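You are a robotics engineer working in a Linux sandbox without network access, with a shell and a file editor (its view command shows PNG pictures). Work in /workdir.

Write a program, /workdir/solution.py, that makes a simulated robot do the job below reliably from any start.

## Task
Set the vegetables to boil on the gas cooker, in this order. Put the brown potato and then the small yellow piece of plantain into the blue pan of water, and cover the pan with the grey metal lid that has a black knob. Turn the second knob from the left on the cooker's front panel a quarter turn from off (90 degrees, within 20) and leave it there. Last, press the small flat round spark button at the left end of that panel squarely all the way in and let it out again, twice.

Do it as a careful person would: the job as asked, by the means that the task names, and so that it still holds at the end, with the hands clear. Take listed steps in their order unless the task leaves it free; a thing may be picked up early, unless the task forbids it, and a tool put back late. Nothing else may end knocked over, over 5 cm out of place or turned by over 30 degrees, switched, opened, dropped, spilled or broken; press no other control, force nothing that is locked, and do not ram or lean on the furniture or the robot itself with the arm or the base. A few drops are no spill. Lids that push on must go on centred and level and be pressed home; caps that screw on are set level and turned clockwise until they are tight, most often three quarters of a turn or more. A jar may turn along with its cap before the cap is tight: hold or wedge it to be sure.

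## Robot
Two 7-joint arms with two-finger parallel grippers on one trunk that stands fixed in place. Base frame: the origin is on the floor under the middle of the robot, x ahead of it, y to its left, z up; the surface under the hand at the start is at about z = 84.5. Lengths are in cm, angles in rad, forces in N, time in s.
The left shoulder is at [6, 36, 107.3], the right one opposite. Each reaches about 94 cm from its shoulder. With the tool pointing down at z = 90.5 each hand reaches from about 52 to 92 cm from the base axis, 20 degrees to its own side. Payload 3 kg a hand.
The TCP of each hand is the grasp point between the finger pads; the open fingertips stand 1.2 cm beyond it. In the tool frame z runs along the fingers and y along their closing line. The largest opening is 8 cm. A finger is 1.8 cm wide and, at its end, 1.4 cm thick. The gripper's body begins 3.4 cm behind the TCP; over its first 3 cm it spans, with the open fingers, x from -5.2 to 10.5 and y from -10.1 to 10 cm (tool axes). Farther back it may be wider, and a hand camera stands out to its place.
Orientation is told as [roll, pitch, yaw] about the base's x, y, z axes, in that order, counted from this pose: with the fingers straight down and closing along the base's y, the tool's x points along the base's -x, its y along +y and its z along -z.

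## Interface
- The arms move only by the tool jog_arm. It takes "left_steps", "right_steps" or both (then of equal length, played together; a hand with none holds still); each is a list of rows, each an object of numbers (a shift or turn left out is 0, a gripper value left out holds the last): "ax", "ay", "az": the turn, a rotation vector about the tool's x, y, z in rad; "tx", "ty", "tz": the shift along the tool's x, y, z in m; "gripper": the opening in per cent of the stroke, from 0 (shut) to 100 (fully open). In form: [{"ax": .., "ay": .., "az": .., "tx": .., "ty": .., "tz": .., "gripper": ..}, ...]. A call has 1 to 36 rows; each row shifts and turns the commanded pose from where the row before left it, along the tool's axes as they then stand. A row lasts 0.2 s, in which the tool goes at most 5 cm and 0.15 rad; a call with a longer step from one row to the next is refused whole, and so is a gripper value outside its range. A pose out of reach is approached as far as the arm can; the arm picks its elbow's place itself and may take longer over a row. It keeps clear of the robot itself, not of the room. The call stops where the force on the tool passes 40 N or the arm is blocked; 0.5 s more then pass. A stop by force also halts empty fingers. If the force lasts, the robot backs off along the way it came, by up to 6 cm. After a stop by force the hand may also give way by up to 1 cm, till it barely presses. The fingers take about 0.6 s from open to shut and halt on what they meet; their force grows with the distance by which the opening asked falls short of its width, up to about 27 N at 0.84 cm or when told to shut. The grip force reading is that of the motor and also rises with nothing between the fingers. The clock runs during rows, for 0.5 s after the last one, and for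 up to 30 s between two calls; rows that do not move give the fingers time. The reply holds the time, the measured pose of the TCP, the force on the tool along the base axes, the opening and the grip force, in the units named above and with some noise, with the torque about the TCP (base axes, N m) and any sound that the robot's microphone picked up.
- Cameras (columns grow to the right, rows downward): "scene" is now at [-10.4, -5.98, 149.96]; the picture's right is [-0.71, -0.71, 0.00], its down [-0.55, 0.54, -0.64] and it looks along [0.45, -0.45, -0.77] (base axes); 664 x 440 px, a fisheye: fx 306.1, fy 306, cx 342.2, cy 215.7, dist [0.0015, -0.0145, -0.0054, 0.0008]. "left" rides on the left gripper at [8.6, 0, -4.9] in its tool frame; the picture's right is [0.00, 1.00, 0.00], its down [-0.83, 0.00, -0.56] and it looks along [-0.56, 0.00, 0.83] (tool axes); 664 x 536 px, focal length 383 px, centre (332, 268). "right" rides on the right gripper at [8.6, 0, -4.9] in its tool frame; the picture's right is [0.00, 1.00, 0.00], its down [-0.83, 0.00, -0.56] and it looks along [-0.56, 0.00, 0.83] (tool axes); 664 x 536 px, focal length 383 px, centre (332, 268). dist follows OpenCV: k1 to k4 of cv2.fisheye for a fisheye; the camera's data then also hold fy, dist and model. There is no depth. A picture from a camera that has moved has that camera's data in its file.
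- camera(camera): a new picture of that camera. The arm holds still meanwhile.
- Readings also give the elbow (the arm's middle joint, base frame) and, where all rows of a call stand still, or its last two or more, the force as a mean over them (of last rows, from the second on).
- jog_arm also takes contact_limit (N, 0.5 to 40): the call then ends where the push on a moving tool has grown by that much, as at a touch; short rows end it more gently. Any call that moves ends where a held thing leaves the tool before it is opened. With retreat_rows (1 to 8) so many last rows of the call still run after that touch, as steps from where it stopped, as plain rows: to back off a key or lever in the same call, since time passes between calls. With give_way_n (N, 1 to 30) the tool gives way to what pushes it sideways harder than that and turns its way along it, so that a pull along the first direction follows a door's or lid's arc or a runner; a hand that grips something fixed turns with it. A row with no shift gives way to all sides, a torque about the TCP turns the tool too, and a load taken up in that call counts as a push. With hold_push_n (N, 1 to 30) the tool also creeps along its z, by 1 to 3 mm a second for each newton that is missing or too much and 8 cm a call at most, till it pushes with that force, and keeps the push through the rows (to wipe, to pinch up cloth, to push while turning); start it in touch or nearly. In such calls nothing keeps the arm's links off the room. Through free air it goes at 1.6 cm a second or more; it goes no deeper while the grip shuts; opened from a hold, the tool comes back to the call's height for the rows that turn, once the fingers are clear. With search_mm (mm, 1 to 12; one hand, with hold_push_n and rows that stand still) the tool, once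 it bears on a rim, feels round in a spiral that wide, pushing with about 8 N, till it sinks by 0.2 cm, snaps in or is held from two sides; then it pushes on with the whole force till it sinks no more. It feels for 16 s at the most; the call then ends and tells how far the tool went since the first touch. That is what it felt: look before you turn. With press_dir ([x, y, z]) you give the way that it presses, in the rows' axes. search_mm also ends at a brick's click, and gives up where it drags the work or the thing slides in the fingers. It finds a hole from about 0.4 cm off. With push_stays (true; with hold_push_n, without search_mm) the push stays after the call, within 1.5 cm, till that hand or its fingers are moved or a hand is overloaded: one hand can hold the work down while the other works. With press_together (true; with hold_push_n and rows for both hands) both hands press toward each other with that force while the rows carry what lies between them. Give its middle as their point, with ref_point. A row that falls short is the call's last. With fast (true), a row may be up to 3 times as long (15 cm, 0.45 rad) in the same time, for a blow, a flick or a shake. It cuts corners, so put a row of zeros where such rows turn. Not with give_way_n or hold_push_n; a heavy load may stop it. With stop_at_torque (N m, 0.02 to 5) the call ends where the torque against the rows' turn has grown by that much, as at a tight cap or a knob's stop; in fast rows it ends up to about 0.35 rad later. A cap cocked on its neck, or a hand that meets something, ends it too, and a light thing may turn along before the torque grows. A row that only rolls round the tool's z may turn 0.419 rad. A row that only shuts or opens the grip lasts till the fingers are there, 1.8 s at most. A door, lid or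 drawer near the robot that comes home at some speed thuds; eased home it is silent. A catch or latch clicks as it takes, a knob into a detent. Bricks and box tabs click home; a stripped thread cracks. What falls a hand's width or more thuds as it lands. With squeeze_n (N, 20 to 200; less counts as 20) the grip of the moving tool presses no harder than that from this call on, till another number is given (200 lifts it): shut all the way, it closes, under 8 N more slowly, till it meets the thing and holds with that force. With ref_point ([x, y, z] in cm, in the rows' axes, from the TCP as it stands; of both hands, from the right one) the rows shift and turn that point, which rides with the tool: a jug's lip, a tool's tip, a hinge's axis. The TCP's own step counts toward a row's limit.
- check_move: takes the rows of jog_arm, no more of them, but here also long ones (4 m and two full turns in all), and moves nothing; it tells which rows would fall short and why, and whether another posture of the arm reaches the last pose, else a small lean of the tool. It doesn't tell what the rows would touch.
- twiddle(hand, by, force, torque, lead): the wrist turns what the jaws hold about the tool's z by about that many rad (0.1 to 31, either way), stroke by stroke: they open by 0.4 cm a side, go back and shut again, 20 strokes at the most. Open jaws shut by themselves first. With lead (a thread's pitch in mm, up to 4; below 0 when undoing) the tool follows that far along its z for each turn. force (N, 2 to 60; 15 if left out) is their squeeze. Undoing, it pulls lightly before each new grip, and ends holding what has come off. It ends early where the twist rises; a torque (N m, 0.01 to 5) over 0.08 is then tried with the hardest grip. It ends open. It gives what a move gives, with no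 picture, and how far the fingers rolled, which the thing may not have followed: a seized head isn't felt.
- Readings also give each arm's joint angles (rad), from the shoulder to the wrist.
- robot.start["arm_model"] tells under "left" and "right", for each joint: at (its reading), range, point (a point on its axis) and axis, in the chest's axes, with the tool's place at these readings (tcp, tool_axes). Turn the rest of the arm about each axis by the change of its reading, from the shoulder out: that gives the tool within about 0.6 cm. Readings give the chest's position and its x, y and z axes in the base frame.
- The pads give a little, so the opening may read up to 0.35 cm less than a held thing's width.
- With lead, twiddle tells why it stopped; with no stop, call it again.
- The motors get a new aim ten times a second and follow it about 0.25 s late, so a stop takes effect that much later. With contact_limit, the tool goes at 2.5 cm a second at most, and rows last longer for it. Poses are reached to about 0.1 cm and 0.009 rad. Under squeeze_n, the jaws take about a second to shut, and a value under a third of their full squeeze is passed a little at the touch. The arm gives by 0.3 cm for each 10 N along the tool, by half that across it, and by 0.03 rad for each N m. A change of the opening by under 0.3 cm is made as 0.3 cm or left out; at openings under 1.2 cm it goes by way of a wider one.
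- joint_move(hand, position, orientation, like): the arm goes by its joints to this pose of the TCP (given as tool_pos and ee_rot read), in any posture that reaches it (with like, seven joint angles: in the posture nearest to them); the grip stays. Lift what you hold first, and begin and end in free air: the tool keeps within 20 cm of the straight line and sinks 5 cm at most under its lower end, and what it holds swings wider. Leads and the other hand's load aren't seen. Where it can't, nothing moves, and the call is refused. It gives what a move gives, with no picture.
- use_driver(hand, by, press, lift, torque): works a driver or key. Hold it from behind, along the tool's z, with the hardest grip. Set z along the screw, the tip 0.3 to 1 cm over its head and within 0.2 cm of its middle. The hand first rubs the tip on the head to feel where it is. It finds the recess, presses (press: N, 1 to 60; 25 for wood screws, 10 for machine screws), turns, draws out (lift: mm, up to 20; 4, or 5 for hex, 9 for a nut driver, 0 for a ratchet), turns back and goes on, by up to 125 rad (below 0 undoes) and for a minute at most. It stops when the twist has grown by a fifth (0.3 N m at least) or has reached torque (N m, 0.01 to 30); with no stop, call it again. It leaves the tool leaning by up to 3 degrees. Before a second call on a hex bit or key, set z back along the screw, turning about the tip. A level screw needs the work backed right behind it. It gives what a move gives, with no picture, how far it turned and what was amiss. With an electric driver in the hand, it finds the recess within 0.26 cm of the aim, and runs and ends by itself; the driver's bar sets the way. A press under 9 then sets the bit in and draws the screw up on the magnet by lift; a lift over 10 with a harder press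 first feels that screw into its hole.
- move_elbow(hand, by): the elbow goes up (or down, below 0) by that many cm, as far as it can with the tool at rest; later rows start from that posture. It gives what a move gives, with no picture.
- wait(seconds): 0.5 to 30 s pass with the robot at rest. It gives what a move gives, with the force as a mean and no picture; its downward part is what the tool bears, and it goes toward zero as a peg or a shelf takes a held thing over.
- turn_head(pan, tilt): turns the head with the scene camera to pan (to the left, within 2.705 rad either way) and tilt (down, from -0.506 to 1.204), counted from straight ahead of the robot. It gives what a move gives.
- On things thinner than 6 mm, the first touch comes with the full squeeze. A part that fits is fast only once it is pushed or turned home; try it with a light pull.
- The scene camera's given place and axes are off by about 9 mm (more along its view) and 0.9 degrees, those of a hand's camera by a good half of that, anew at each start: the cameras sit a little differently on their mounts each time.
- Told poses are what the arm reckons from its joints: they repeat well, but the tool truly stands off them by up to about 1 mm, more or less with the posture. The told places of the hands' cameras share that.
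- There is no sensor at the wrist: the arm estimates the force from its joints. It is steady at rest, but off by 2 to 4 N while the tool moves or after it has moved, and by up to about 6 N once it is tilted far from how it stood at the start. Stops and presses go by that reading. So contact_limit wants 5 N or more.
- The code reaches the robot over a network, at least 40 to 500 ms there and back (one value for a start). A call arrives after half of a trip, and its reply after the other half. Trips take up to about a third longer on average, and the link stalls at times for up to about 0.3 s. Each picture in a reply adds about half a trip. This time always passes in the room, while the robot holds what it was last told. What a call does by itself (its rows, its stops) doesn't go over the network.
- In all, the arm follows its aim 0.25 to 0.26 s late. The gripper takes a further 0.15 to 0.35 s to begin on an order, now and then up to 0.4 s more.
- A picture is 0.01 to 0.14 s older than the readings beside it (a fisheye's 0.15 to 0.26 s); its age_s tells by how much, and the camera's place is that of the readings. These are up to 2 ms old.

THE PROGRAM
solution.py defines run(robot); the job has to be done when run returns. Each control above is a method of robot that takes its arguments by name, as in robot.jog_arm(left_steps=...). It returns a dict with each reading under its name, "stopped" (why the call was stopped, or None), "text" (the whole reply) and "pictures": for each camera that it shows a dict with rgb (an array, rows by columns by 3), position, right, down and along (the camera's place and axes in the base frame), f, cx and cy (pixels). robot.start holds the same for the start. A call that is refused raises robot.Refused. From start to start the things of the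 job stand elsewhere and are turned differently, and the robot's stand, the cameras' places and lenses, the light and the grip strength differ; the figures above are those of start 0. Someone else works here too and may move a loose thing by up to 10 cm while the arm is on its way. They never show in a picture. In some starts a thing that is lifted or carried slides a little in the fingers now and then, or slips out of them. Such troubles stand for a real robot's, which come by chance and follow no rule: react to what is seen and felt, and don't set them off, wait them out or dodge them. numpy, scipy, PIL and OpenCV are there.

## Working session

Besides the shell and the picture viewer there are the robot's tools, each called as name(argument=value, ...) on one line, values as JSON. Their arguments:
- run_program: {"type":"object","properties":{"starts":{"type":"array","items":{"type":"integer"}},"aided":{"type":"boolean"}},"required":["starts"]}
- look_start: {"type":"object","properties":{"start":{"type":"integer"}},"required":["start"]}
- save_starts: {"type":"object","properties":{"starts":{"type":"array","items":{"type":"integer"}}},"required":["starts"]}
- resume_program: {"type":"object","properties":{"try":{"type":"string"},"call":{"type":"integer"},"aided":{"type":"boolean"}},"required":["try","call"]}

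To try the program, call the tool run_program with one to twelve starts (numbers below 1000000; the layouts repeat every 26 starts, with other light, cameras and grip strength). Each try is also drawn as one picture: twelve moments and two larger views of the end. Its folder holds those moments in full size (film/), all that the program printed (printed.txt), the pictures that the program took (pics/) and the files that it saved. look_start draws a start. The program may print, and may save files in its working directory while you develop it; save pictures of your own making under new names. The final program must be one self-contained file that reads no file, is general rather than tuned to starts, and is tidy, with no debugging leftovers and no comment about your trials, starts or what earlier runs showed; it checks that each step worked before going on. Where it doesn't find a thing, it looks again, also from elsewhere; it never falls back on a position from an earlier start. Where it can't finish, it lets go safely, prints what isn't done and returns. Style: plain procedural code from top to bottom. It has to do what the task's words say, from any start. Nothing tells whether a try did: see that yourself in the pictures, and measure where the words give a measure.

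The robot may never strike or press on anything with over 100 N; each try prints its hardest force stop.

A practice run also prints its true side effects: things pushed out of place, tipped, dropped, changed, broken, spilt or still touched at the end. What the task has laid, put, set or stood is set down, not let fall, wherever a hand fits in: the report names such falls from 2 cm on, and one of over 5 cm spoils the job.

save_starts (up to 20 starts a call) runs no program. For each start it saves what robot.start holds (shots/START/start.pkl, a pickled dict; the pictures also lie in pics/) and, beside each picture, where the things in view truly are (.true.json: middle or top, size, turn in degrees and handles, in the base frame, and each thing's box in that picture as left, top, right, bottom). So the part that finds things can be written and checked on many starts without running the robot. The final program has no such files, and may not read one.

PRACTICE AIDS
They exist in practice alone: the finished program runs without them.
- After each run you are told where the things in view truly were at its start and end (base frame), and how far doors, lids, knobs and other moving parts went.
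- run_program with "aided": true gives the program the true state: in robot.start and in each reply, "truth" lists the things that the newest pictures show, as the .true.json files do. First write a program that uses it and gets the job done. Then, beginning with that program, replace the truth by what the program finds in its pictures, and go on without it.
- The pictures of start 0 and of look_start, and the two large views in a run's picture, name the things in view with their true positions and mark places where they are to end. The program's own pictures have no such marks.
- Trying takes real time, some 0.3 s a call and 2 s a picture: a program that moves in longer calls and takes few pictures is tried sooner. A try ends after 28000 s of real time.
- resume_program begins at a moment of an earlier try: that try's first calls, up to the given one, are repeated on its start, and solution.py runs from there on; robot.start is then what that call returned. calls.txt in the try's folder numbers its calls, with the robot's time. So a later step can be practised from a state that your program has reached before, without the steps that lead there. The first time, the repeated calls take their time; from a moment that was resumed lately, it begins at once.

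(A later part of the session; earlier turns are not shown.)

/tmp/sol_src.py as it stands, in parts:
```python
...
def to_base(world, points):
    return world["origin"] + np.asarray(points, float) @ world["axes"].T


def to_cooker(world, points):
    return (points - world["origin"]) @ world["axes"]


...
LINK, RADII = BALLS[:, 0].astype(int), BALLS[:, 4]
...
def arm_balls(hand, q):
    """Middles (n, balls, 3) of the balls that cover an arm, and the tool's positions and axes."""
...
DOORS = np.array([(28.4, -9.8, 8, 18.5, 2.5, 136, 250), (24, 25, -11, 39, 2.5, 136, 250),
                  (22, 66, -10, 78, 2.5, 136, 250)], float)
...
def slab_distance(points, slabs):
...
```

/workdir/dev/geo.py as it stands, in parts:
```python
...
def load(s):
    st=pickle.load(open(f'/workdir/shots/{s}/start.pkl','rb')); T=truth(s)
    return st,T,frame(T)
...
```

```bash
cd /workdir/runs/127_start264; ls; cut -c1-260 log.txt | sed -n 60,125p
```

```text
calls.txt
data.pkl
film
film.png
log.txt
pics
printed.txt
solution.py
   = pan_rim -> [18.61, 6.31, 96.1] cpu 0.0
   = glimpse potato -> None cpu 0.1
   = sight potato -> None cpu 0.1
33 t61 jog_a r locate>search>reach>jog [8.3, 33.0, 107.3] w 8.0 0.1 F [2.1, -1.6, -1.1] 
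   = reach -> {'hand': 'right', 'cost': 0.0, 'total': 0.16} cpu 0.0
34 pic 7 right put_in_pan>locate>search>snap
   = glimpse potato -> None cpu 0.1
35 t64 joint r locate>search>reach>park>travel [15.2, -9.8, 100.4] w 8.0 0.1 F [0.9, 1.5, -1.2] 
36 t66 joint r locate>search>reach>park>travel [-6.3, -46.0, 103.9] w 8.0 0.2 F [-0.7, 1.7, 0.6] 
37 t68 joint r locate>search>reach>park>travel [-24.3, -47.5, 96.6] w 8.0 0.1 F [2.2, 1.3, -0.6] 
38 t69 joint r locate>search>reach>park>travel [-37.1, -45.8, 94.4] w 8.0 0.0 F [2.7, 0.4, -0.4] 
39 t71 joint r locate>search>reach>park>travel [-47.3, -42.5, 94.3] w 8.0 0.1 F [2.9, 1.8, -0.7] 
40 t74 joint r locate>search>reach>park>travel [-57.2, -46.2, 113.2] w 8.0 0.1 F [1.5, 1.8, -0.6] 
41 t75 joint r locate>search>reach>park>travel [-61.1, -42.0, 104.4] w 8.0 0.1 F [1.4, 0.4, 0.6] 
42 t77 joint l locate>search>reach>travel [-21.6, 82.1, 101.7] w 8.0 0.0 F [0.5, 0.3, -0.5] 
43 t79 joint l locate>search>reach>travel [-0.7, 78.5, 102.4] w 8.0 0.1 F [-1.2, 0.6, -1.3] 
44 t81 joint l locate>search>reach>travel [17.9, 61.5, 103.4] w 8.0 0.2 F [-0.5, 0.6, 0.4] 
45 t82 joint l locate>search>reach>travel [27.4, 38.3, 107.4] w 8.0 0.0 F [0.3, -0.8, 0.8] 
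   = reach -> {'hand': 'left', 'cost': 1.0, 'total': 2.12} cpu 0.5
46 pic 8 left put_in_pan>locate>search>snap
   = glimpse potato -> [34.88, 41.51, 91.2] cpu 0.1
47 t86 jog_a l locate>inspect>look_round>reach_view>reach>jog [33.5, 46.2, 101.9] w 8.0 0.0 F [0.4, -0.7, 1.6] 
   = reach -> {'hand': 'left', 'cost': 0.0, 'total': 0.16} cpu 0.1
48 t87 jog_a l locate>inspect>look_round>jog [33.5, 46.2, 101.9] w 8.0 0.0 F [0.5, 0.2, 1.2] 
49 pic 9 left put_in_pan>locate>inspect>look_round>snap
   = glimpse plantain -> None cpu 0.1
   = pan_rim -> None cpu 0.0
   = glimpse potato -> [35.13, 41.14, 91.2] cpu 0.1
   = sight potato -> {'place': [34.81, 42.2, 91.2]} cpu 0.1
50 t90 jog_a l locate>inspect>look_round>jog [31.7, 38.0, 101.9] w 8.0 0.1 F [-0.9, -1.1, 0.0] 
51 pic 10 left put_in_pan>locate>inspect>look_round>snap
   = glimpse plantain -> None cpu 0.0
   = pan_rim -> None cpu 0.0
   = glimpse potato -> [34.58, 40.99, 91.2] cpu 0.0
   = sight potato -> {'place': [34.91, 41.74, 91.2]} cpu 0.1
52 t93 jog_a l locate>inspect>look_round>jog [25.4, 43.6, 101.0] w 8.0 0.0 F [-0.1, 0.8, 0.0] 
53 pic 11 left put_in_pan>locate>inspect>look_round>snap
   = glimpse plantain -> None cpu 0.0
   = pan_rim -> None cpu 0.0
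   = glimpse potato -> [34.88, 41.56, 91.2] cpu 0.0
   = sight potato -> {'place': [34.46, 42.17, 91.2]} cpu 0.1
   = measure potato -> {'place': [34.73, 42.09, 91.02], 'closing': 0.52} cpu 0.0
54 t101 jog_a l take>reach>jog [33.2, 44.5, 99.6] w 8.0 0.2 F [0.5, 0.5, 0.0] 
   = reach -> {'hand': 'left', 'firm': np.True_, 'cost': 4.12, 'total': 5.45} cpu 0.1
55 pic 12 left put_in_pan>take>still_there>snap
   = glimpse potato -> [34.47, 42.66, 91.02] cpu 0.0
   = sight potato -> {'place': [34.26, 42.78, 91.02]} cpu 0.1
   = still_there left potato -> True cpu 0.7
56 t103 jog_a l take>set_fingers [33.2, 44.6, 99.6] w 8.0 0.0 F [0.5, 0.4, 0.0] 
57 t105 jog_a l take>jog [33.8, 43.6, 95.7] w 8.0 0.1 F [-0.7, -0.2, -0.1] 
58 pic 13 left put_in_pan>take>still_there>snap
   = glimpse potato -> [34.37, 41.42, 91.02] cpu 0.0
   = sight potato -> {'place': [34.13, 43.05, 91.02]} cpu 0.1
   = still_there left potato -> True cpu 0.7
59 t109 jog_a l take>jog [34.7, 42.0, 91.1] w 8.0 0.0 F [1.3, -0.7, -0.3] 
60 t111 jog_a l take>set_fingers [34.8, 42.0, 91.4] w 4.43 40.5 F [2.6, -1.4, 4.4] 
61 t112 jog_a l take>jog [34.7, 42.1, 91.4] w 4.43 40.2 F [1.8, -1.1, 0.4] 
62 t114 jog_a l carry>jog [33.4, 42.4, 97.0] w 4.42 39.8 F [0.4, 1.1, -0.7] 
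63 t116 joint l lower_into_pan>reach>travel [27.6, 24.1, 99.7] w 4.42 40.4 F [0.9, -0.5, -1.7] 
64 t118 joint l lower_into_pan>reach>travel [17.3, 7.8, 102.6] w 4.42 39.8 F [0.4, -0.9, -1.1] 
   = reach -> {'hand': 'left', 'cost': 2.93, 'total': 3.84} cpu 0.1
65 pic 14 left put_in_pan>lower_into_pan>snap
   = pan_rim -> [18.56, 6.17, 96.1] cpu 0.0
66 t120 jog_a l lower_into_pan>jog [17.4, 7.9, 99.6] w 4.42 40.0 F [0.0, -0.7, -0.9] 
67 t124 jog_a l lower_into_pan>jog [17.3, 7.9, 93.5] w 4.42 40.2 F [0.3, 0.6, -1.6] 
68 t125 jog_a l lower_into_pan>release>set_fingers [17.3, 7.9, 93.6] w 6.59 0.0 F [0.9, -2.0, 0.3] 
```

```bash
cd /workdir/runs/127_start264; cut -c1-260 log.txt | sed -n 125,200p; cat printed.txt; grep -n "" calls.txt | sed -n 80,100p | cut -c1-400
```

```text
68 t125 jog_a l lower_into_pan>release>set_fingers [17.3, 7.9, 93.6] w 6.59 0.0 F [0.9, -2.0, 0.3] 
69 t127 jog_a l lower_into_pan>release>jog [17.4, 8.0, 102.5] w 6.62 0.0 F [0.5, 0.2, -0.2] 
70 t128 jog_a l lower_into_pan>release>set_fingers [17.4, 7.9, 102.6] w 8.0 0.0 F [0.5, 0.2, 0.0] 
71 t130 joint l view_pan>look_round>reach_view>reach>park>travel [29.7, 50.6, 93.5] w 8.0 0.0 F [-0.1, -0.8, -1.6] 
72 t132 joint l view_pan>look_round>reach_view>reach>park>travel [21.7, 64.0, 98.9] w 8.0 0.0 F [0.8, -0.2, -1.1] 
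73 t135 joint l view_pan>look_round>reach_view>reach>park>travel [8.9, 71.1, 102.5] w 8.0 0.0 F [-0.6, 0.8, -1.0] 
74 t137 joint l view_pan>look_round>reach_view>reach>park>travel [-21.5, 84.7, 100.6] w 8.0 0.1 F [-1.0, 1.6, -0.7] 
75 t139 joint l view_pan>look_round>reach_view>reach>park>travel [-24.7, 83.1, 104.4] w 8.0 0.1 F [0.1, 0.0, -0.3] 
76 t141 joint r view_pan>look_round>reach_view>reach>travel [-46.3, -40.3, 108.6] w 8.0 0.0 F [0.9, -0.6, -0.1] 
77 t143 joint r view_pan>look_round>reach_view>reach>travel [-30.7, -44.9, 106.1] w 8.0 0.1 F [0.8, 1.2, 0.1] 
78 t145 joint r view_pan>look_round>reach_view>reach>travel [1.5, -30.9, 101.3] w 8.0 0.0 F [0.3, 2.0, 1.1] 
79 t148 joint r view_pan>look_round>reach_view>reach>travel [15.2, 9.7, 106.8] w 8.0 0.1 F [0.1, -1.1, -0.9] 
80 t150 joint r view_pan>look_round>reach_view>reach>park>travel [-4.3, -28.4, 97.7] w 8.0 0.0 F [-0.9, 2.3, 0.9] 
81 t153 joint r view_pan>look_round>reach_view>reach>park>travel [-37.2, -34.7, 98.8] w 8.0 0.1 F [2.7, 0.2, 0.9] 
82 t154 joint r view_pan>look_round>reach_view>reach>park>travel [-50.8, -42.1, 102.8] w 8.0 0.1 F [3.0, 0.3, -0.5] 
83 t157 joint r view_pan>look_round>reach_view>reach>park>travel [-70.4, -38.7, 107.0] w 8.0 0.2 F [2.1, 0.8, -0.1] 
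84 t159 joint r view_pan>look_round>reach_view>reach>park>travel [-61.1, -42.0, 104.4] w 8.0 0.0 F [-0.2, -0.3, 1.6] 
85 t160 joint l view_pan>look_round>reach_view>reach>travel [-19.4, 82.3, 103.4] w 8.0 0.0 F [-0.2, 1.3, -1.5] 
86 t162 joint l view_pan>look_round>reach_view>reach>travel [3.2, 69.8, 101.7] w 8.0 0.1 F [0.4, -0.3, -1.4] 
87 t164 joint l view_pan>look_round>reach_view>reach>travel [15.2, 46.9, 100.2] w 8.0 0.1 F [0.6, 1.7, -2.1] STOP stopped (left hand): the arm was blocked; the commanded pose is now the measured one
88 t167 joint l view_pan>look_round>reach_view>reach>park>travel [2.0, 71.8, 102.4] w 8.0 0.1 F [-0.1, 0.5, -2.0] 
89 t169 joint l view_pan>look_round>reach_view>reach>park>travel [-18.6, 83.1, 104.0] w 8.0 0.2 F [0.4, 0.4, -0.8] 
90 t171 joint l view_pan>look_round>reach_view>reach>park>travel [-24.6, 83.1, 104.4] w 8.0 0.2 F [0.7, 0.6, -0.4] 
91 t174 joint r view_pan>look_round>reach_view>reach>travel [-45.4, -40.0, 103.5] w 8.0 0.1 F [1.2, -1.0, -1.9] 
92 t176 joint r view_pan>look_round>reach_view>reach>travel [-5.4, -38.5, 106.0] w 8.0 0.1 F [0.3, 2.8, -0.8] 
93 t179 joint r view_pan>look_round>reach_view>reach>travel [18.7, 11.2, 106.8] w 8.0 0.0 F [-0.8, 0.5, 0.6] 
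   = reach -> {'hand': 'right', 'cost': 1.0, 'total': 3.71} cpu 1.7
94 t180 jog_a r view_pan>look_round>jog [18.7, 11.2, 106.8] w 8.0 0.2 F [-0.7, 0.5, 0.6] 
95 pic 15 right put_in_pan>view_pan>look_round>snap
96 t182 jog_a r view_pan>look_round>jog [14.4, 3.7, 106.8] w 8.0 0.2 F [0.5, 1.3, -1.8] 
97 pic 16 right put_in_pan>view_pan>look_round>snap
98 t184 jog_a r view_pan>look_round>jog [10.1, 11.1, 106.0] w 8.0 0.0 F [-0.3, 0.5, -1.4] 
99 pic 17 right put_in_pan>view_pan>look_round>snap
   = pan_rim -> [18.38, 6.73, 96.1] cpu 0.0
   = pan_rim -> [18.35, 6.69, 96.1] cpu 0.0
   = pan_rim -> [18.4, 6.71, 96.1] cpu 0.0
   = pan_handle -> [-0.0, -1.0, 0.0] cpu 0.1
   = glimpse potato -> [18.02, 7.88, 91.2] cpu 0.1
   = glimpse potato -> [18.16, 7.51, 91.2] cpu 0.1
   = glimpse potato -> [17.87, 7.87, 91.2] cpu 0.1
100 t189 jog_a r locate>inspect>look_round>reach_view>reach>jog [9.7, 39.4, 100.6] w 8.0 0.0 F [0.4, -1.4, 0.1] 
   = reach -> {'hand': 'right', 'cost': 0.0, 'total': 0.56} cpu 0.1
101 t190 jog_a r locate>inspect>look_round>jog [9.5, 39.4, 100.7] w 8.0 0.0 F [1.3, -1.0, 0.0] 
102 pic 18 right put_in_pan>locate>inspect>look_round>snap
   = pan_rim -> None cpu 0.0
   = glimpse plantain -> [14.24, 37.33, 89.9] cpu 0.1
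   = sight plantain -> {'place': [13.61, 37.77, 89.9]} cpu 0.1
103 t192 jog_a r locate>inspect>look_round>jog [14.8, 32.9, 100.7] w 8.0 0.1 F [0.6, -0.6, -0.8] 
104 pic 19 right put_in_pan>locate>inspect>look_round>snap
   = pan_rim -> None cpu 0.0
   = glimpse plantain -> [13.86, 37.34, 89.9] cpu 0.1
   = sight plantain -> {'place': [13.45, 37.92, 89.9]} cpu 0.1
105 t194 jog_a r locate>inspect>look_round>jog [6.7, 31.4, 99.7] w 8.0 0.0 F [1.3, -0.5, -1.5] 
106 pic 20 right put_in_pan>locate>inspect>look_round>snap
   = pan_rim -> None cpu 0.0
   = glimpse plantain -> [14.27, 37.67, 89.9] cpu 0.0
   = sight plantain -> {'place': [13.66, 38.04, 89.9]} cpu 0.1
   = measure plantain -> {'place': [13.58, 37.9, 90.14], 'closing': None} cpu 0.0
107 t198 jog_a r take>reach>jog [11.9, 38.5, 99.9] w 8.0 0.0 F [-1.3, 0.4, -0.1] 
   = reach -> {'hand': 'right', 'firm': True, 'cost': 2.67, 'total': 3.67} cpu 0.3
108 pic 21 right put_in_pan>take>still_there>snap
   = glimpse plantain -> [13.76, 37.18, 90.14] cpu 0.0
   = sight plantain -> {'place': [13.55, 37.7, 90.14]} cpu 0.1
   = still_there right plantain -> True cpu 0.1
109 t200 jog_a r take>set_fingers [11.9, 38.6, 99.9] w 6.0 0.0 F [-0.7, 0.1, 1.0] 
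110 t201 jog_a r take>jog [12.7, 38.2, 96.0] w 6.0 0.2 F [-0.8, 1.1, -0.9] 
111 pic 22 right put_in_pan>take>still_there>snap
   = glimpse plantain -> [13.39, 37.28, 90.14] cpu 0.0
   = sight plantain -> {'place': [13.55, 37.74, 90.14]} cpu 0.1
   = still_there right plantain -> True cpu 0.1
112 t206 jog_a r take>jog [13.4, 37.9, 91.1] w 6.0 0.0 F [-0.5, -0.3, 0.5] 
113 t208 jog_a r take>close_gently>set_fingers [13.4, 37.9, 91.1] w 3.34 9.0 F [-0.6, -0.3, 0.2] 
114 t210 wait r take>close_gently [13.4, 37.9, 91.1] w 3.34 9.1 F [-0.6, -0.2, 0.4] 
115 t211 jog_a r take>jog [13.4, 37.9, 91.9] w 3.34 9.6 F [1.7, 0.5, -1.8] 
116 pic 23 right put_in_pan>take>holds>plantain_in_hand>snap
   = plantain_in_hand right -> True cpu 0.0
All steps are done.
80:80 150.5 s joint_move
81:81 152.6 s joint_move
82:82 154.2 s joint_move
83:83 156.7 s joint_move
84:84 158.9 s joint_move
85:85 160.5 s joint_move
86:86 162.4 s joint_move
87:87 164.3 s joint_move
88:88 166.8 s joint_move
89:89 169.3 s joint_move
90:90 171.4 s joint_move
91:91 173.8 s joint_move
92:92 176.0 s joint_move
93:93 178.7 s joint_move
94:94 179.8 s jog_arm
95:95 180.2 s camera
96:96 182.0 s jog_arm
97:97 182.4 s camera
98:98 184.3 s jog_arm
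99:99 184.6 s camera
100:100 188.6 s jog_arm
```

View /workdir/runs/127_start264/film.png

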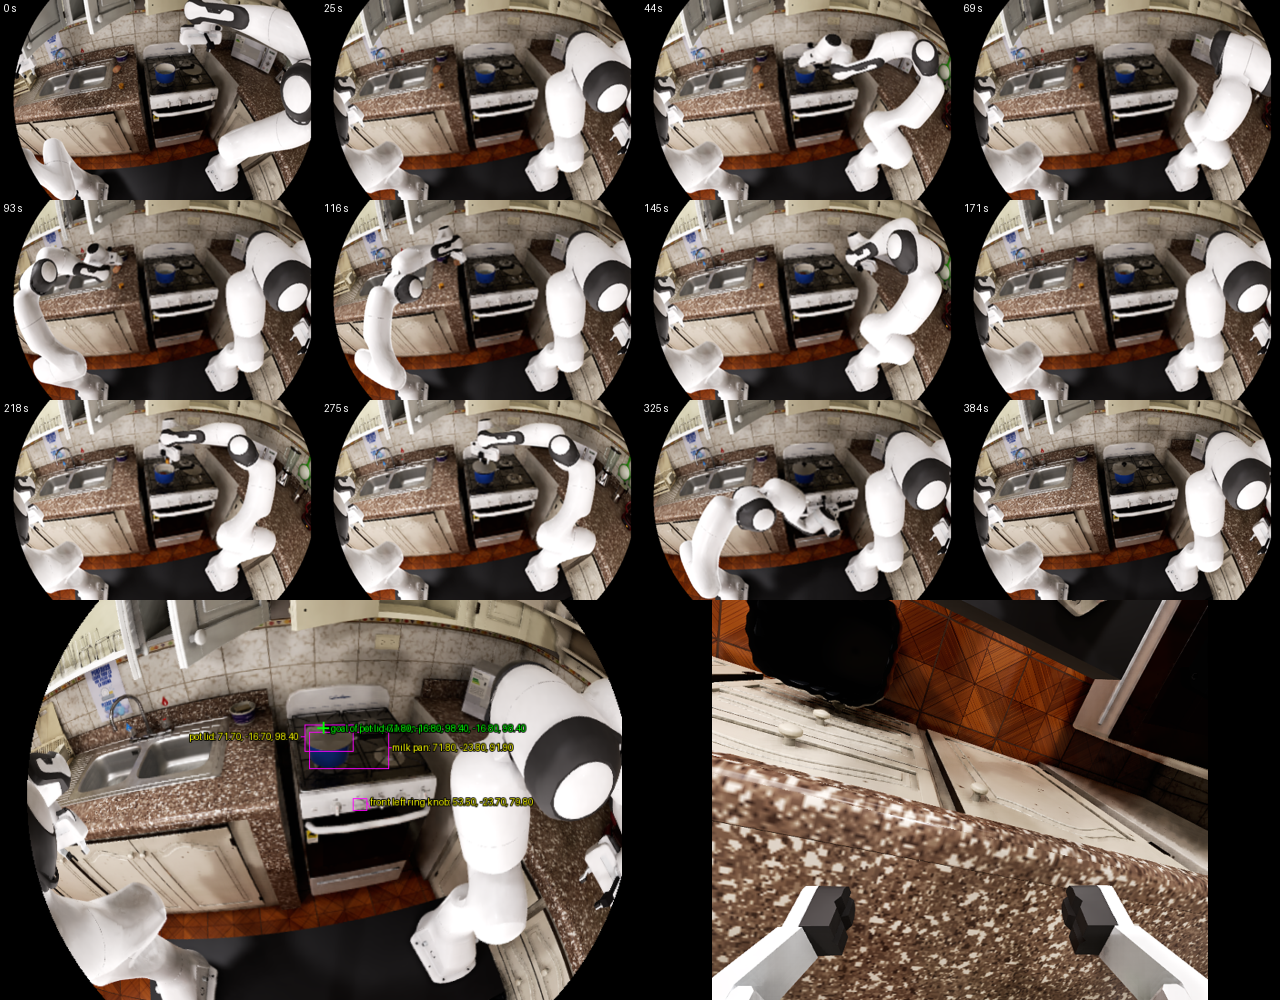

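```bash
cd /workdir/dev; cat src/z_debug.py; cat > w13.py <<'E'
import pickle,sys,numpy as np
sys.path.insert(0,'/workdir')
import solution as S
np.set_printoptions(precision=2,suppress=True,linewidth=200)
d=pickle.load(open('/workdir/runs/127_start264/data.pkl','rb'))
print(type(d), d.keys() if isinstance(d,dict) else len(d))
E
python w13.py
```

```text
import pickle, sys, time, traceback
_plain_run = run
_DEBUG = {"shots": [], "log": None, "world": None, "skip": set()}
def _say(*a):
    if _DEBUG["log"] is None: _DEBUG["log"] = open("log.txt", "w")
    print(*a, file=_DEBUG["log"], flush=True)
def _stack():
    return ">".join(f.name for f in traceback.extract_stack() if f.filename.endswith("solution.py") and not f.name.startswith(("_", "<")) and f.name not in ("run", "call", "traced"))
class _Spy:
    def __init__(self, robot): self._r = robot; self.start = robot.start; self.Refused = robot.Refused; self.n = 0; self.h = "left"
    def __getattr__(self, name):
        def call(**k):
            w = _DEBUG["world"]
            try: r = getattr(self._r, name)(**k)
            except self.Refused as e: _say("  REFUSED", name, _stack(), e, k.get("hand"), np.round(k.get("like", 0), 2).tolist(), [joints(w, h).round(2).tolist() for h in HANDS]); raise
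            self.n += 1
            if name == "camera":
                c = k["camera"]; p = r["pictures"][c]
                state = {x: w.get(x) for x in ("origin", "axes", "mounts")}; state["things"] = {n: dict(t) for n, t in w["things"].items()}
                _DEBUG["shots"].append(dict(n=self.n, tag=_stack(), hand=c, pic={x: y for x, y in p.items() if x != "rgb"}, png=cv2.imencode(".png", p["rgb"])[1], truth=r.get("truth"), state=state,
                                            r={x: y for x, y in w["readings"].items() if x not in ("pictures", "truth", "text")}))
                _say(self.n, "pic", len(_DEBUG["shots"]) - 1, c, _stack())
            else:
                h = k.get("hand") or ("left" if "left_steps" in k else "right" if "right_steps" in k else self.h); self.h = h
                heard = [l for l in r["text"].split("\n") if l.startswith("heard")]
                tcp = np.round(to_cooker(w, np.array(r[h + "_tool_pos"])), 1).tolist() if "origin" in w else r[h + "_tool_pos"]
                _say(self.n, "t%.0f" % r["time"], name[:5], h[0], _stack().split(">", 1)[-1], tcp, "w", r[h + "_gripper_width"], r[h + "_grip_force"], "F", r[h + "_contact_force"], *heard, "STOP " + r["stopped"][:110] if r["stopped"] else "")
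            return r
        return call
def _trace(name):
    f = globals()[name]
    def traced(*a, **k):
        t = time.process_time(); out = f(*a, **k); w = _DEBUG["world"]
        def short(x):
            if isinstance(x, dict): return {n: short(v) for n, v in x.items() if n in ("hand", "cost", "total", "place", "closing", "score", "misfit", "firm", "potato", "plantain")}
            if isinstance(x, (list, tuple)): return [short(v) for v in x]
            if isinstance(x, np.ndarray) and x.shape == (3,) and x[2] > 50 and "origin" in w: return np.round(to_cooker(w, x), 2).tolist()
            if isinstance(x, np.ndarray): return np.round(x, 2).tolist()
            return round(float(x), 2) if isinstance(x, (float, np.floating)) else x
        _say("   =", name, *[x for x in a if isinstance(x, str)], "->", short(out), "cpu %.1f" % (time.process_time() - t)); return out
    globals()[name] = traced
for _n in "reach measure glimpse sight still_there pan_rim pan_handle read_panel plantain_in_hand find_hob".split():
    if _n in globals(): _trace(_n)
_plain_survey = survey
def survey(world):
    _DEBUG["world"] = world; _plain_survey(world); _say("   = origin", world["origin"], np.degrees(np.arctan2(world["axes"][1, 0], world["axes"][0, 0])))
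def run(robot):
    try: _plain_run(_Spy(robot))
    finally:
        start = {k: v for k, v in robot.start.items()}
        pickle.dump(dict(shots=_DEBUG["shots"], start=start), open("data.pkl", "wb"))
<class 'dict'> dict_keys(['shots', 'start'])
```

```bash
cd /workdir/dev; cp ../solution.py sol_127.py; cat > ../solution.py <<'E'
import cv2, json
def run(robot):
    s = robot.start
    for k in ("left_joint angles", "left_elbow", "left_tool_pos", "left_ee_rot", "right_joint angles", "text"):
        print(k, s.get(k))
    robot.turn_head(pan=0.55, tilt=0.15)
    r = robot.camera(camera="scene")
    print({k: v for k, v in r["pictures"]["scene"].items() if k != "rgb"})
E
head -5 ../runs/127_start264/calls.txt
```

```text
1 7.4 s joint_move
2 9.5 s joint_move
3 11.1 s joint_move
4 12.8 s joint_move
5 14.6 s joint_move
```

resume_program(try="127_start264", call=87)

```text
start 264: the program ran to its end; ended at 167 s after 2 calls; force stops 1, the hardest at 40 N; side effects: glasses doorR was changed; picture: runs/128_start264/film.png
truly, at the start (base frame, cm): potato middle [88.2, 18.0, 91.0], turned 127.0 degrees; milk pan middle [72.0, -24.4, 91.9], turned -90.0 degrees; fried plantain piece middle [67.0, 14.1, 89.9], turned -70.0 degrees; pot lid middle [79.5, -41.0, 89.9], turned -90.0 degrees; front left ring knob middle [53.5, -23.7, 79.8], turned to 0.0 degrees (shut 0.0, open 150.0); spark button middle [54.3, -8.4, 79.6], slid to -0.0 (shut 0.0, open 0.3); glass cupboard right door middle [61.1, 48.5, 160.0], turned to 84.0 degrees (shut 0.0, open 120.0); front right ring knob middle [53.5, -31.7, 79.8], turned to 0.0 degrees (shut 0.0, open 150.0); back right ring knob middle [53.5, -39.7, 79.8], turned to 0.0 degrees (shut 0.0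, open 150.0); burner cap middle [72.0, -41.0, 86.3], turned -90.0 degrees; back left ring knob middle [53.5, -15.7, 79.8], turned to 0.0 degrees (shut 0.0, open 150.0)
truly, at the end (base frame, cm): potato middle [71.0, -15.1, 90.5], turned 147.0 degrees; milk pan middle [71.8, -23.9, 91.9], turned -90.0 degrees; fried plantain piece middle [67.0, 14.1, 89.9], turned -70.0 degrees; pot lid middle [79.5, -41.0, 89.9], turned -90.0 degrees; front left ring knob middle [53.5, -23.7, 79.8], turned to 0.0 degrees (shut 0.0, open 150.0); spark button middle [54.3, -8.4, 79.6], slid to -0.0 (shut 0.0, open 0.3); dish sponge middle [106.2, 15.5, 93.8]; dish soap tub middle [106.2, 15.5, 91.8], turned -128.0 degrees
truly, parts that move: front left ring knob turns from 0 (shut) to 150 (open) degrees: 0 at the start, 0 to 0 on the way, 0 at the end; spark button slides from 0 (shut) to 3 (open) mm: -0 at the start, -0 to -0 on the way, -0 at the end; glass cupboard right door turns from 0 (shut) to 120 (open) degrees: 84 at the start, 84 to 84 on the way, 84 at the end; front right ring knob turns from 0 (shut) to 150 (open) degrees: 0 at the start, 0 to 0 on the way, 0 at the end; back right ring knob turns from 0 (shut) to 150 (open) degrees: 0 at the start, 0 to 0 on the way, 0 at the end; back left ring knob turns from 0 (shut) to 150 (open) degrees: 0 at the start, 0 to 0 on the way, 0 at the end; oven knob turns from 0 (shut) to 190 (open) degrees: 0 at the start, 0 to 0 on the way, 0 at the end; tap spout turns from -50 (shut) to 50 (open) degrees: -42 at the start, -42 to -42 on the way, -42 at the end
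left_joint angles [-0.318, 0.447, 0.688, 1.752, -0.634, 1.166, -1.967]
left_elbow [26.11, 37.11, 133.0]
left_tool_pos [68.66, 23.24, 100.14]
left_ee_rot [-0.223, 0.201, -2.609]
right_joint angles [-1.936, -0.501, -0.061, 2.601, -0.028, 1.299, -0.775]
text time: 164.3
left_tool_pos: [68.66, 23.24, 100.14]
left_ee_rot: [-0.223, 0.201, -2.609]
left_contact_force: [0.6, 1.7, -2.1]
left_torque: [-0.15, 0.15, -0.11]
left_gripper_width: 8.0
left_grip_force: 0.0
left_joint angles: [-0.318, 0.447, 0.688, 1.752, -0.634, 1.166, -1.967]
left_elbow: [26.11, 37.11, 133.0]
right_tool_pos: [-7.68, -65.62, 104.48]
right_ee_rot: [0.187, 0.178, -1.183]
right_contact_force: [2.1, 0.9, 0.7]
right_torque: [-0.02, 0.08, -0.07]
right_gripper_width: 8.0
right_grip_force: 0.0
right_joint angles: [-1.936, -0.501, -0.061, 2.601, -0.028, 1.299, -0.775]
right_elbow: [8.3, -28.41, 139.0]
the left forearm leant on something, up to 68 N
chest position: [-0.03, 0.03, 107.32]
chest axes: [[1.0, -0.0003, 0.0003], [0.0003, 1.0, -0.0005], [-0.0003, 0.0005, 1.0]]
head pan, tilt: [-0.209, 0.82]
stops so far: 2, the hardest at 40 N
stopped (left hand): the arm was blocked; the commanded pose is now the measured one
{'position': array([ -7.41,   5.5 , 157.22]), 'right': array([ 0.5219, -0.853 ,  0.    ]), 'down': array([-0.129 , -0.0789, -0.9885]), 'along': array([ 0.8432,  0.5159, -0.1512]), 'f': 306.1, 'cx': 342.2, 'cy': 215.7, 'fy': 306.0, 'dist': array([ 0.0015, -0.0145, -0.0054,  0.0008]), 'model': 'fisheye', 'age_s': 0.175}
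```

```bash
ls /workdir/runs/128_start264 /workdir/runs/128_start264/pics; head -c 600 /workdir/solution.py
```

```text
/workdir/runs/128_start264:
calls.txt
film
film.png
pics
printed.txt
solution.py

/workdir/runs/128_start264/pics:
114_scene.json
114_scene.png
import cv2, json
def run(robot):
    s = robot.start
    for k in ("left_joint angles", "left_elbow", "left_tool_pos", "left_ee_rot", "right_joint angles", "text"):
        print(k, s.get(k))
    robot.turn_head(pan=0.55, tilt=0.15)
    r = robot.camera(camera="scene")
    print({k: v for k, v in r["pictures"]["scene"].items() if k != "rgb"})
```

View /workdir/runs/128_start264/pics/114_scene.png

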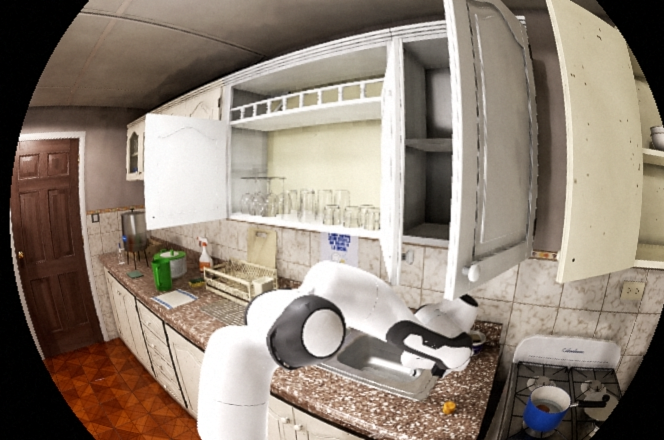

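```bash
cd /workdir/dev; cp sol_127.py ../solution.py; cat ../runs/128_start264/pics/114_scene.json; grep -n "origin" ../runs/127_start264/log.txt
```

```text
{"position": [-7.41, 5.5, 157.22], "right": [0.5219, -0.853, 0.0], "down": [-0.129, -0.0789, -0.9885], "along": [0.8432, 0.5159, -0.1512], "f": 306.1, "cx": 342.2, "cy": 215.7, "fy": 306.0, "dist": [0.0015, -0.0145, -0.0054, 0.0008], "model": "fisheye", "age_s": 0.175}26:   = origin [ 53.41743141 -23.68495182   0.        ] 0.0
```

```bash
cd /workdir/dev; cat > w13.py <<'E'
import pickle,sys,json,cv2,numpy as np
sys.path.insert(0,'/workdir')
import solution as S
np.set_printoptions(precision=1,suppress=True,linewidth=200)
world=dict(origin=np.array([53.42,-23.68,0]),axes=np.eye(3))
q=np.array([-0.318, 0.447, 0.688, 1.752, -0.634, 1.166, -1.967])
b=S.arm_balls('left',q)[0][0]
loc=S.to_cooker(world,b)
for i in range(len(b)):
    if S.LINK[i] in (2,3,4,5): print(i,S.LINK[i],loc[i],S.RADII[i],np.array([S.slab_distance(loc[i],S.DOORS[k:k+1])-S.RADII[i] for k in range(3)]))
def proj(c,P):
    d=np.atleast_2d(P)-c['position']; x,y,z=d@c['right'],d@c['down'],d@c['along']
    r=np.hypot(x,y); th=np.arctan2(r,z); k=c['dist']; t=th*(1+k[0]*th**2+k[1]*th**4+k[2]*th**6+k[3]*th**8)
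    return np.c_[c['cx']+c['f']*t*x/r,c['cy']+c['fy']*t*y/r]
c=json.load(open('/workdir/runs/128_start264/pics/114_scene.json')); c={k:np.array(v) for k,v in c.items()}
im=cv2.imread('/workdir/runs/128_start264/pics/114_scene.png'); K=2
im=cv2.resize(im,None,fx=K,fy=K,interpolation=cv2.INTER_CUBIC)
for u0,v0,u1,v1,r,z0,z1 in S.DOORS:
    P=np.array([(u0,v0,185),(u0,v0,z0),(u1,v1,z0),(u1,v1,185)])
    P=np.concatenate([np.linspace(a,bb,20) for a,bb in zip(P,P[1:])])
    cv2.polylines(im,[(K*proj(c,S.to_base(world,P))).astype(np.int32)],False,(0,0,255),1)
for p,r in zip(b,S.RADII):
    x=K*proj(c,p)[0]; cv2.circle(im,(int(x[0]),int(x[1])),int(K*306*r/np.linalg.norm(p-c['position'])),(0,255,0),1)
cv2.imwrite('/workdir/view/a.png',im)
E
python w13.py; ls ../runs/127_start264/film
```

```text
9 2 [-37.7  62.9 128.6] 6.2 [55.5 28.  23.8]
10 2 [-33.6  59.1 131.7] 6.0 [49.8 22.1 22. ]
11 2 [-29.5  54.4 135. ] 5.8 [43.6 15.8 22.3]
12 3 [-27.3  60.8 133. ] 5.8 [46.9 19.1 16.3]
13 3 [-25.2  67.2 131.1] 5.8 [50.8 23.7 11.1]
14 3 [-21.1  62.2 133.6] 6.0 [44.  16.9 11. ]
15 3 [-15.8  57.7 135.4] 6.2 [37.1 10.6 12.4]
16 4 [-11.6  55.5 132.8] 6.0 [33.5  8.4 13.4]
17 4 [ -9.8  50.8 129.4] 5.2 [29.8  6.2 18.7]
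18 4 [ -8.3  46.2 126.2] 4.3 [26.9  6.8 24.1]
19 4 [ -5.7  43.3 123.6] 4.1 [24.5  8.7 27. ]
20 4 [ -2.2  41.5 121.4] 4.5 [22.4 10.4 27.9]
21 4 [  2.2  39.5 118.8] 5.4 [20.4 12.  28.6]
22 5 [  6.9  45.8 121. ] 5.3 [23.7 13.  21.1]
23 5 [ 10.5  43.3 120.5] 5.3 [22.  12.9 22.3]
24 5 [ 13.9  39.8 123.3] 5.3 [18.1  9.5 22.7]
25 5 [ 14.2  41.4 118. ] 5.0 [22.9 15.2 24.4]
00_0s.png
01_25s.png
02_44s.png
03_69s.png
04_93s.png
05_116s.png
06_145s.png
07_171s.png
08_218s.png
09_275s.png
10_325s.png
11_384s.png
```

View /workdir/view/a.png

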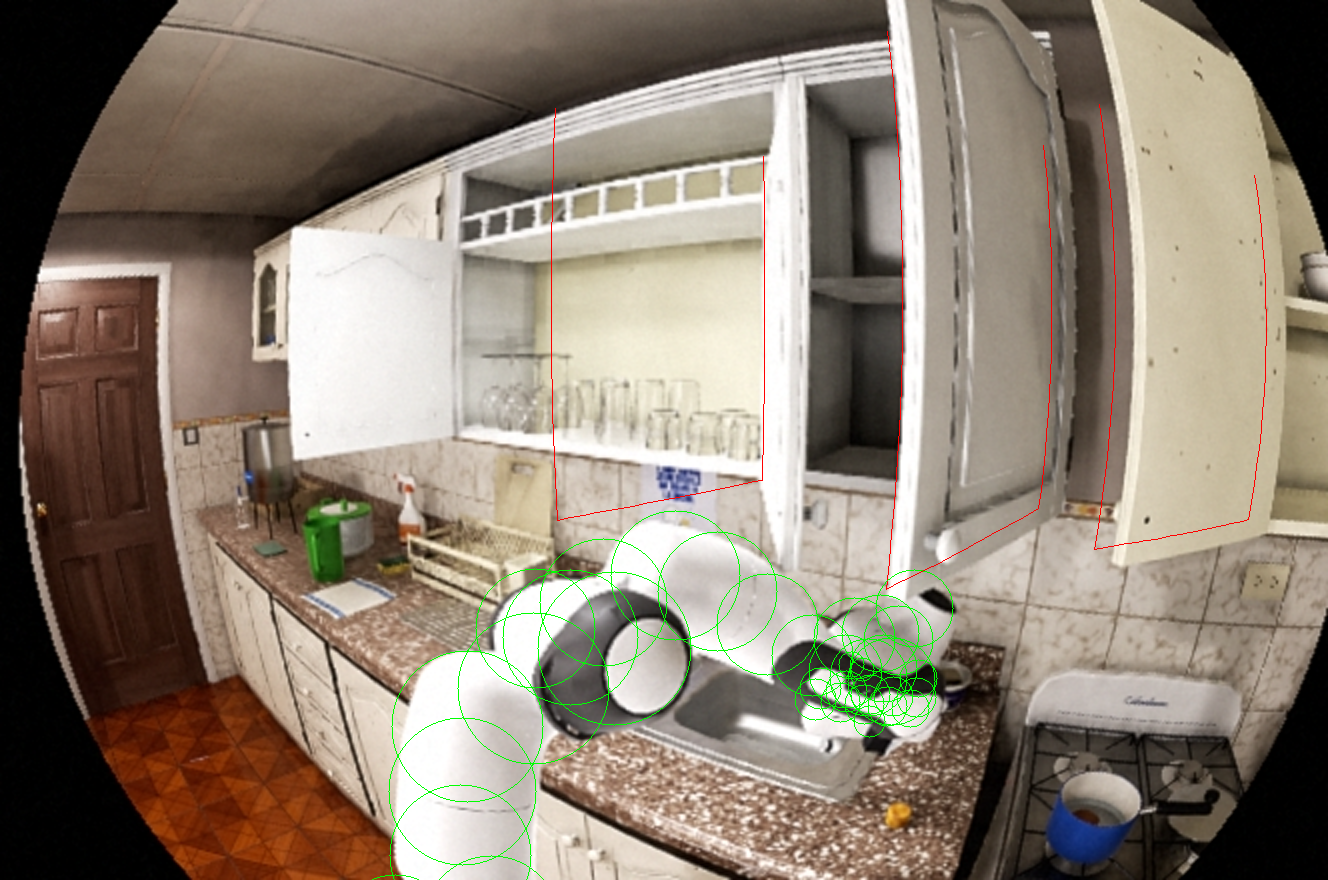

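```bash
cd /workdir/dev; cat > w14.py <<'E'
import cv2,glob,numpy as np,sys
fs=sorted(glob.glob('/workdir/runs/%s/film/*.png'%sys.argv[1]))
ims=[]
for f in fs:
    im=cv2.imread(f); 
    if not ims: print(im.shape)
    c=im[:130,40:340]; c=cv2.resize(c,None,fx=1.5,fy=1.5); cv2.putText(c,f.split('_')[-1][:-4],(5,180),0,0.7,(0,255,255),2); ims.append(c)
cv2.imwrite('/workdir/view/a.png',np.vstack([np.hstack(ims[i:i+3]) for i in range(0,12,3)]))
E
python w14.py 127_start264; cut -c1-200 ../runs/127_start264/log.txt | sed -n 1,58p
```

```text
(400, 640, 3)
   = find_hob -> [0.02, [62.28, 78.17, 0.0], [[1.0, 0.0, 0.0], [-0.0, 1.0, 0.0], [0.0, 0.0, 1.0]]] cpu 1.9
   = find_hob -> [0.3, [53.42, -23.68, 0.0], [[1.0, 0.0, 0.0], [0.0, 1.0, 0.0], [0.0, 0.0, 1.0]]] cpu 1.7
   = glimpse potato -> [0.92, 26.26, 91.2] cpu 0.1
   = glimpse plantain -> None cpu 0.1
   = pan_rim -> [18.22, 6.49, 96.1] cpu 0.0
   = glimpse lid -> [25.5, -17.58, 91.7] cpu 0.1
   = glimpse plantain -> None cpu 0.1
1 t7 joint r survey>search>reach>park>travel [-14.6, -35.4, 115.2] w 8.0 0.2 F [1.5, 1.0, 0.6] 
2 t10 joint r survey>search>reach>park>travel [-39.7, -48.1, 108.6] w 8.0 0.1 F [1.8, 0.8, -1.1] 
3 t11 joint r survey>search>reach>park>travel [-51.0, -46.8, 106.4] w 8.0 0.0 F [1.9, -0.9, 0.3] 
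4 t13 joint r survey>search>reach>park>travel [-61.1, -42.0, 104.4] w 8.0 0.1 F [2.5, -1.1, -0.4] 
5 t15 joint l survey>search>reach>travel [0.4, 93.2, 112.4] w 8.0 0.0 F [-0.3, 0.3, -0.1] 
6 t16 joint l survey>search>reach>travel [9.0, 81.3, 109.2] w 8.0 0.0 F [-1.1, 1.1, -0.4] STOP stopped (left hand): the force on the tool passed its limit at 40 N (the readings are from after the stop
7 t18 joint l survey>search>reach>park>travel [-9.8, 87.3, 101.6] w 8.0 0.1 F [0.0, 0.7, -0.6] 
8 t21 joint l survey>search>reach>park>travel [-17.0, 89.0, 109.3] w 8.0 0.2 F [0.9, 1.4, -0.2] 
9 t23 joint l survey>search>reach>park>travel [-23.0, 89.0, 111.9] w 8.0 0.0 F [-0.8, -0.2, -0.4] 
10 t25 joint l survey>search>reach>park>travel [-24.7, 83.0, 104.4] w 8.0 0.0 F [0.8, 1.4, -0.7] 
11 t26 joint r survey>search>reach>travel [-47.5, -45.0, 103.8] w 8.0 0.1 F [-0.5, 0.4, 0.2] 
12 t28 joint r survey>search>reach>travel [-37.6, -45.9, 101.1] w 8.0 0.1 F [-0.7, 1.0, 1.4] 
13 t30 joint r survey>search>reach>travel [-17.1, -42.9, 101.5] w 8.0 0.2 F [-0.7, 0.6, 1.1] 
14 t31 joint r survey>search>reach>travel [10.8, -12.8, 101.8] w 8.0 0.0 F [-0.8, 0.3, -0.7] 
15 t34 joint r survey>search>reach>travel [8.3, 32.8, 107.4] w 8.0 0.0 F [2.0, -0.8, -0.6] 
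   = reach -> {'hand': 'right', 'cost': 0.0, 'total': 1.32} cpu 0.9
16 pic 0 right survey>survey>search>snap
   = glimpse plantain -> [14.07, 37.59, 89.9] cpu 0.1
   = origin [ 53.41743141 -23.68495182   0.        ] 0.0
17 t38 joint r view_pan>look_round>reach_view>reach>travel [14.8, 10.0, 106.8] w 8.0 0.1 F [3.3, -1.0, -1.9] 
   = reach -> {'hand': 'right', 'cost': 0.0, 'total': 0.41} cpu 0.1
18 t39 jog_a r view_pan>look_round>jog [14.8, 10.0, 106.9] w 8.0 0.2 F [3.0, -0.6, -1.9] 
19 pic 1 right put_in_pan>view_pan>look_round>snap
20 t42 jog_a r view_pan>look_round>jog [17.1, 1.6, 106.8] w 8.0 0.0 F [1.0, 0.8, -0.7] 
21 pic 2 right put_in_pan>view_pan>look_round>snap
22 t44 jog_a r view_pan>look_round>jog [8.9, 3.9, 105.8] w 8.0 0.1 F [1.6, -1.1, -0.7] 
23 pic 3 right put_in_pan>view_pan>look_round>snap
   = pan_rim -> [18.64, 6.34, 96.1] cpu 0.0
   = pan_rim -> [18.62, 6.3, 96.1] cpu 0.0
   = pan_rim -> [18.64, 6.34, 96.1] cpu 0.0
   = pan_handle -> [-0.0, -1.0, 0.0] cpu 0.1
24 t48 jog_a r locate>inspect>look_round>reach_view>reach>jog [-3.6, 28.1, 102.0] w 8.0 0.0 F [2.0, -1.3, -1.9] 
   = reach -> {'hand': 'right', 'cost': 0.0, 'total': 0.3} cpu 0.1
25 t50 jog_a r locate>inspect>look_round>jog [-3.6, 28.1, 101.9] w 8.0 0.0 F [1.6, -0.9, -0.7] 
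26 pic 4 right put_in_pan>locate>inspect>look_round>snap
   = glimpse plantain -> None cpu 0.1
   = pan_rim -> None cpu 0.0
   = glimpse potato -> [15.46, 20.48, 91.2] cpu 0.0
   = sight potato -> {'place': [15.46, 20.48, 91.2]} cpu 0.1
27 t53 jog_a r locate>inspect>look_round>reach_view>reach>jog [11.4, 23.2, 102.0] w 8.0 0.0 F [0.0, 0.5, -0.9] 
   = reach -> {'hand': 'right', 'cost': 0.0, 'total': 0.21} cpu 0.1
28 t54 jog_a r locate>inspect>look_round>jog [11.4, 23.1, 101.9] w 8.0 0.0 F [0.5, -0.9, -1.4] 
29 pic 5 right put_in_pan>locate>inspect>look_round>snap
   = glimpse plantain -> None cpu 0.1
   = pan_rim -> None cpu 0.0
   = glimpse potato -> [20.63, 7.13, 91.2] cpu 0.1
   = sight potato -> {'place': [20.63, 7.13, 91.2]} cpu 0.1
30 t57 jog_a r locate>inspect>look_round>reach_view>reach>jog [17.1, 10.7, 101.8] w 8.0 0.0 F [0.6, 0.1, -0.2] 
   = reach -> {'hand': 'right', 'cost': 0.0, 'total': 0.08} cpu 0.1
31 t58 jog_a r locate>inspect>look_round>jog [17.3, 10.6, 102.0] w 8.0 0.1 F [0.7, 0.5, -0.1] 
32 pic 6 right put_in_pan>locate>inspect>look_round>snap
```

View /workdir/view/a.png

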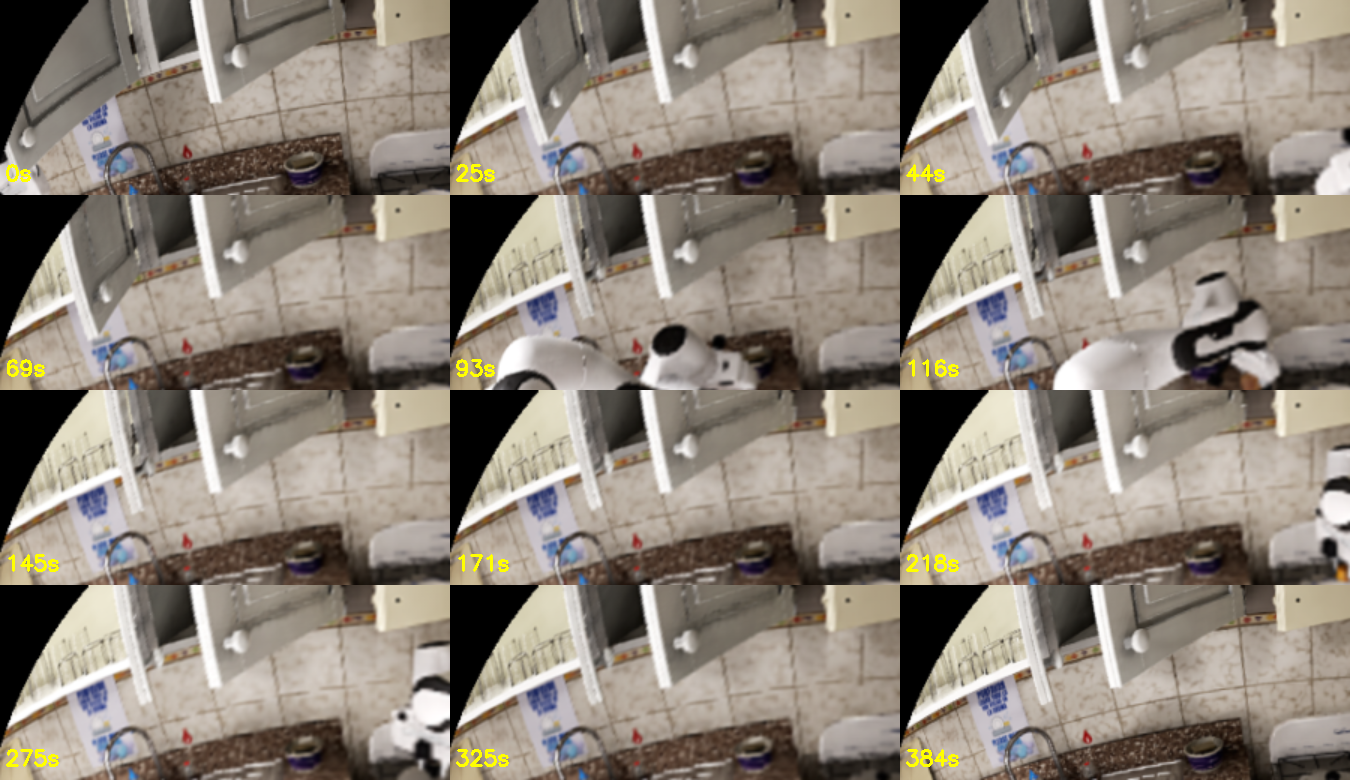

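```bash
cd /workdir; python - <<'E'
import glob,json,pickle,numpy as np
seen={}
for d in sorted(glob.glob('shots/*'),key=lambda s:int(s.split('/')[1])):
    n=int(d.split('/')[1])
    fs=glob.glob(d+'/**/*.true.json',recursive=True)
    things={}
    for f in fs:
        j=json.load(open(f))
        L=j if isinstance(j,list) else j.get('things',j)
        for t in (L if isinstance(L,list) else [dict(v,name=k) for k,v in L.items()]):
            things[t['name']]=t
    kn=things.get('front left ring knob')
    for k,t in things.items():
        if 'door' in k: print(n,n%26,k,{a:b for a,b in t.items() if a not in('name','box')}, kn and kn.get('middle'))
E
```

```text
10 10 corner cupboard left door {'centre': [49.9, -50.0, 169.7], 'handles': [[54.9, -36.2, 141.2]], 'moves': 'turns', 'axis': [0.0, 0.0, -1.0], 'pivot': [48.4, -67.4, 136.2], 'now': 143.0, 'shut_open': [0.0, 146.0]} None
```

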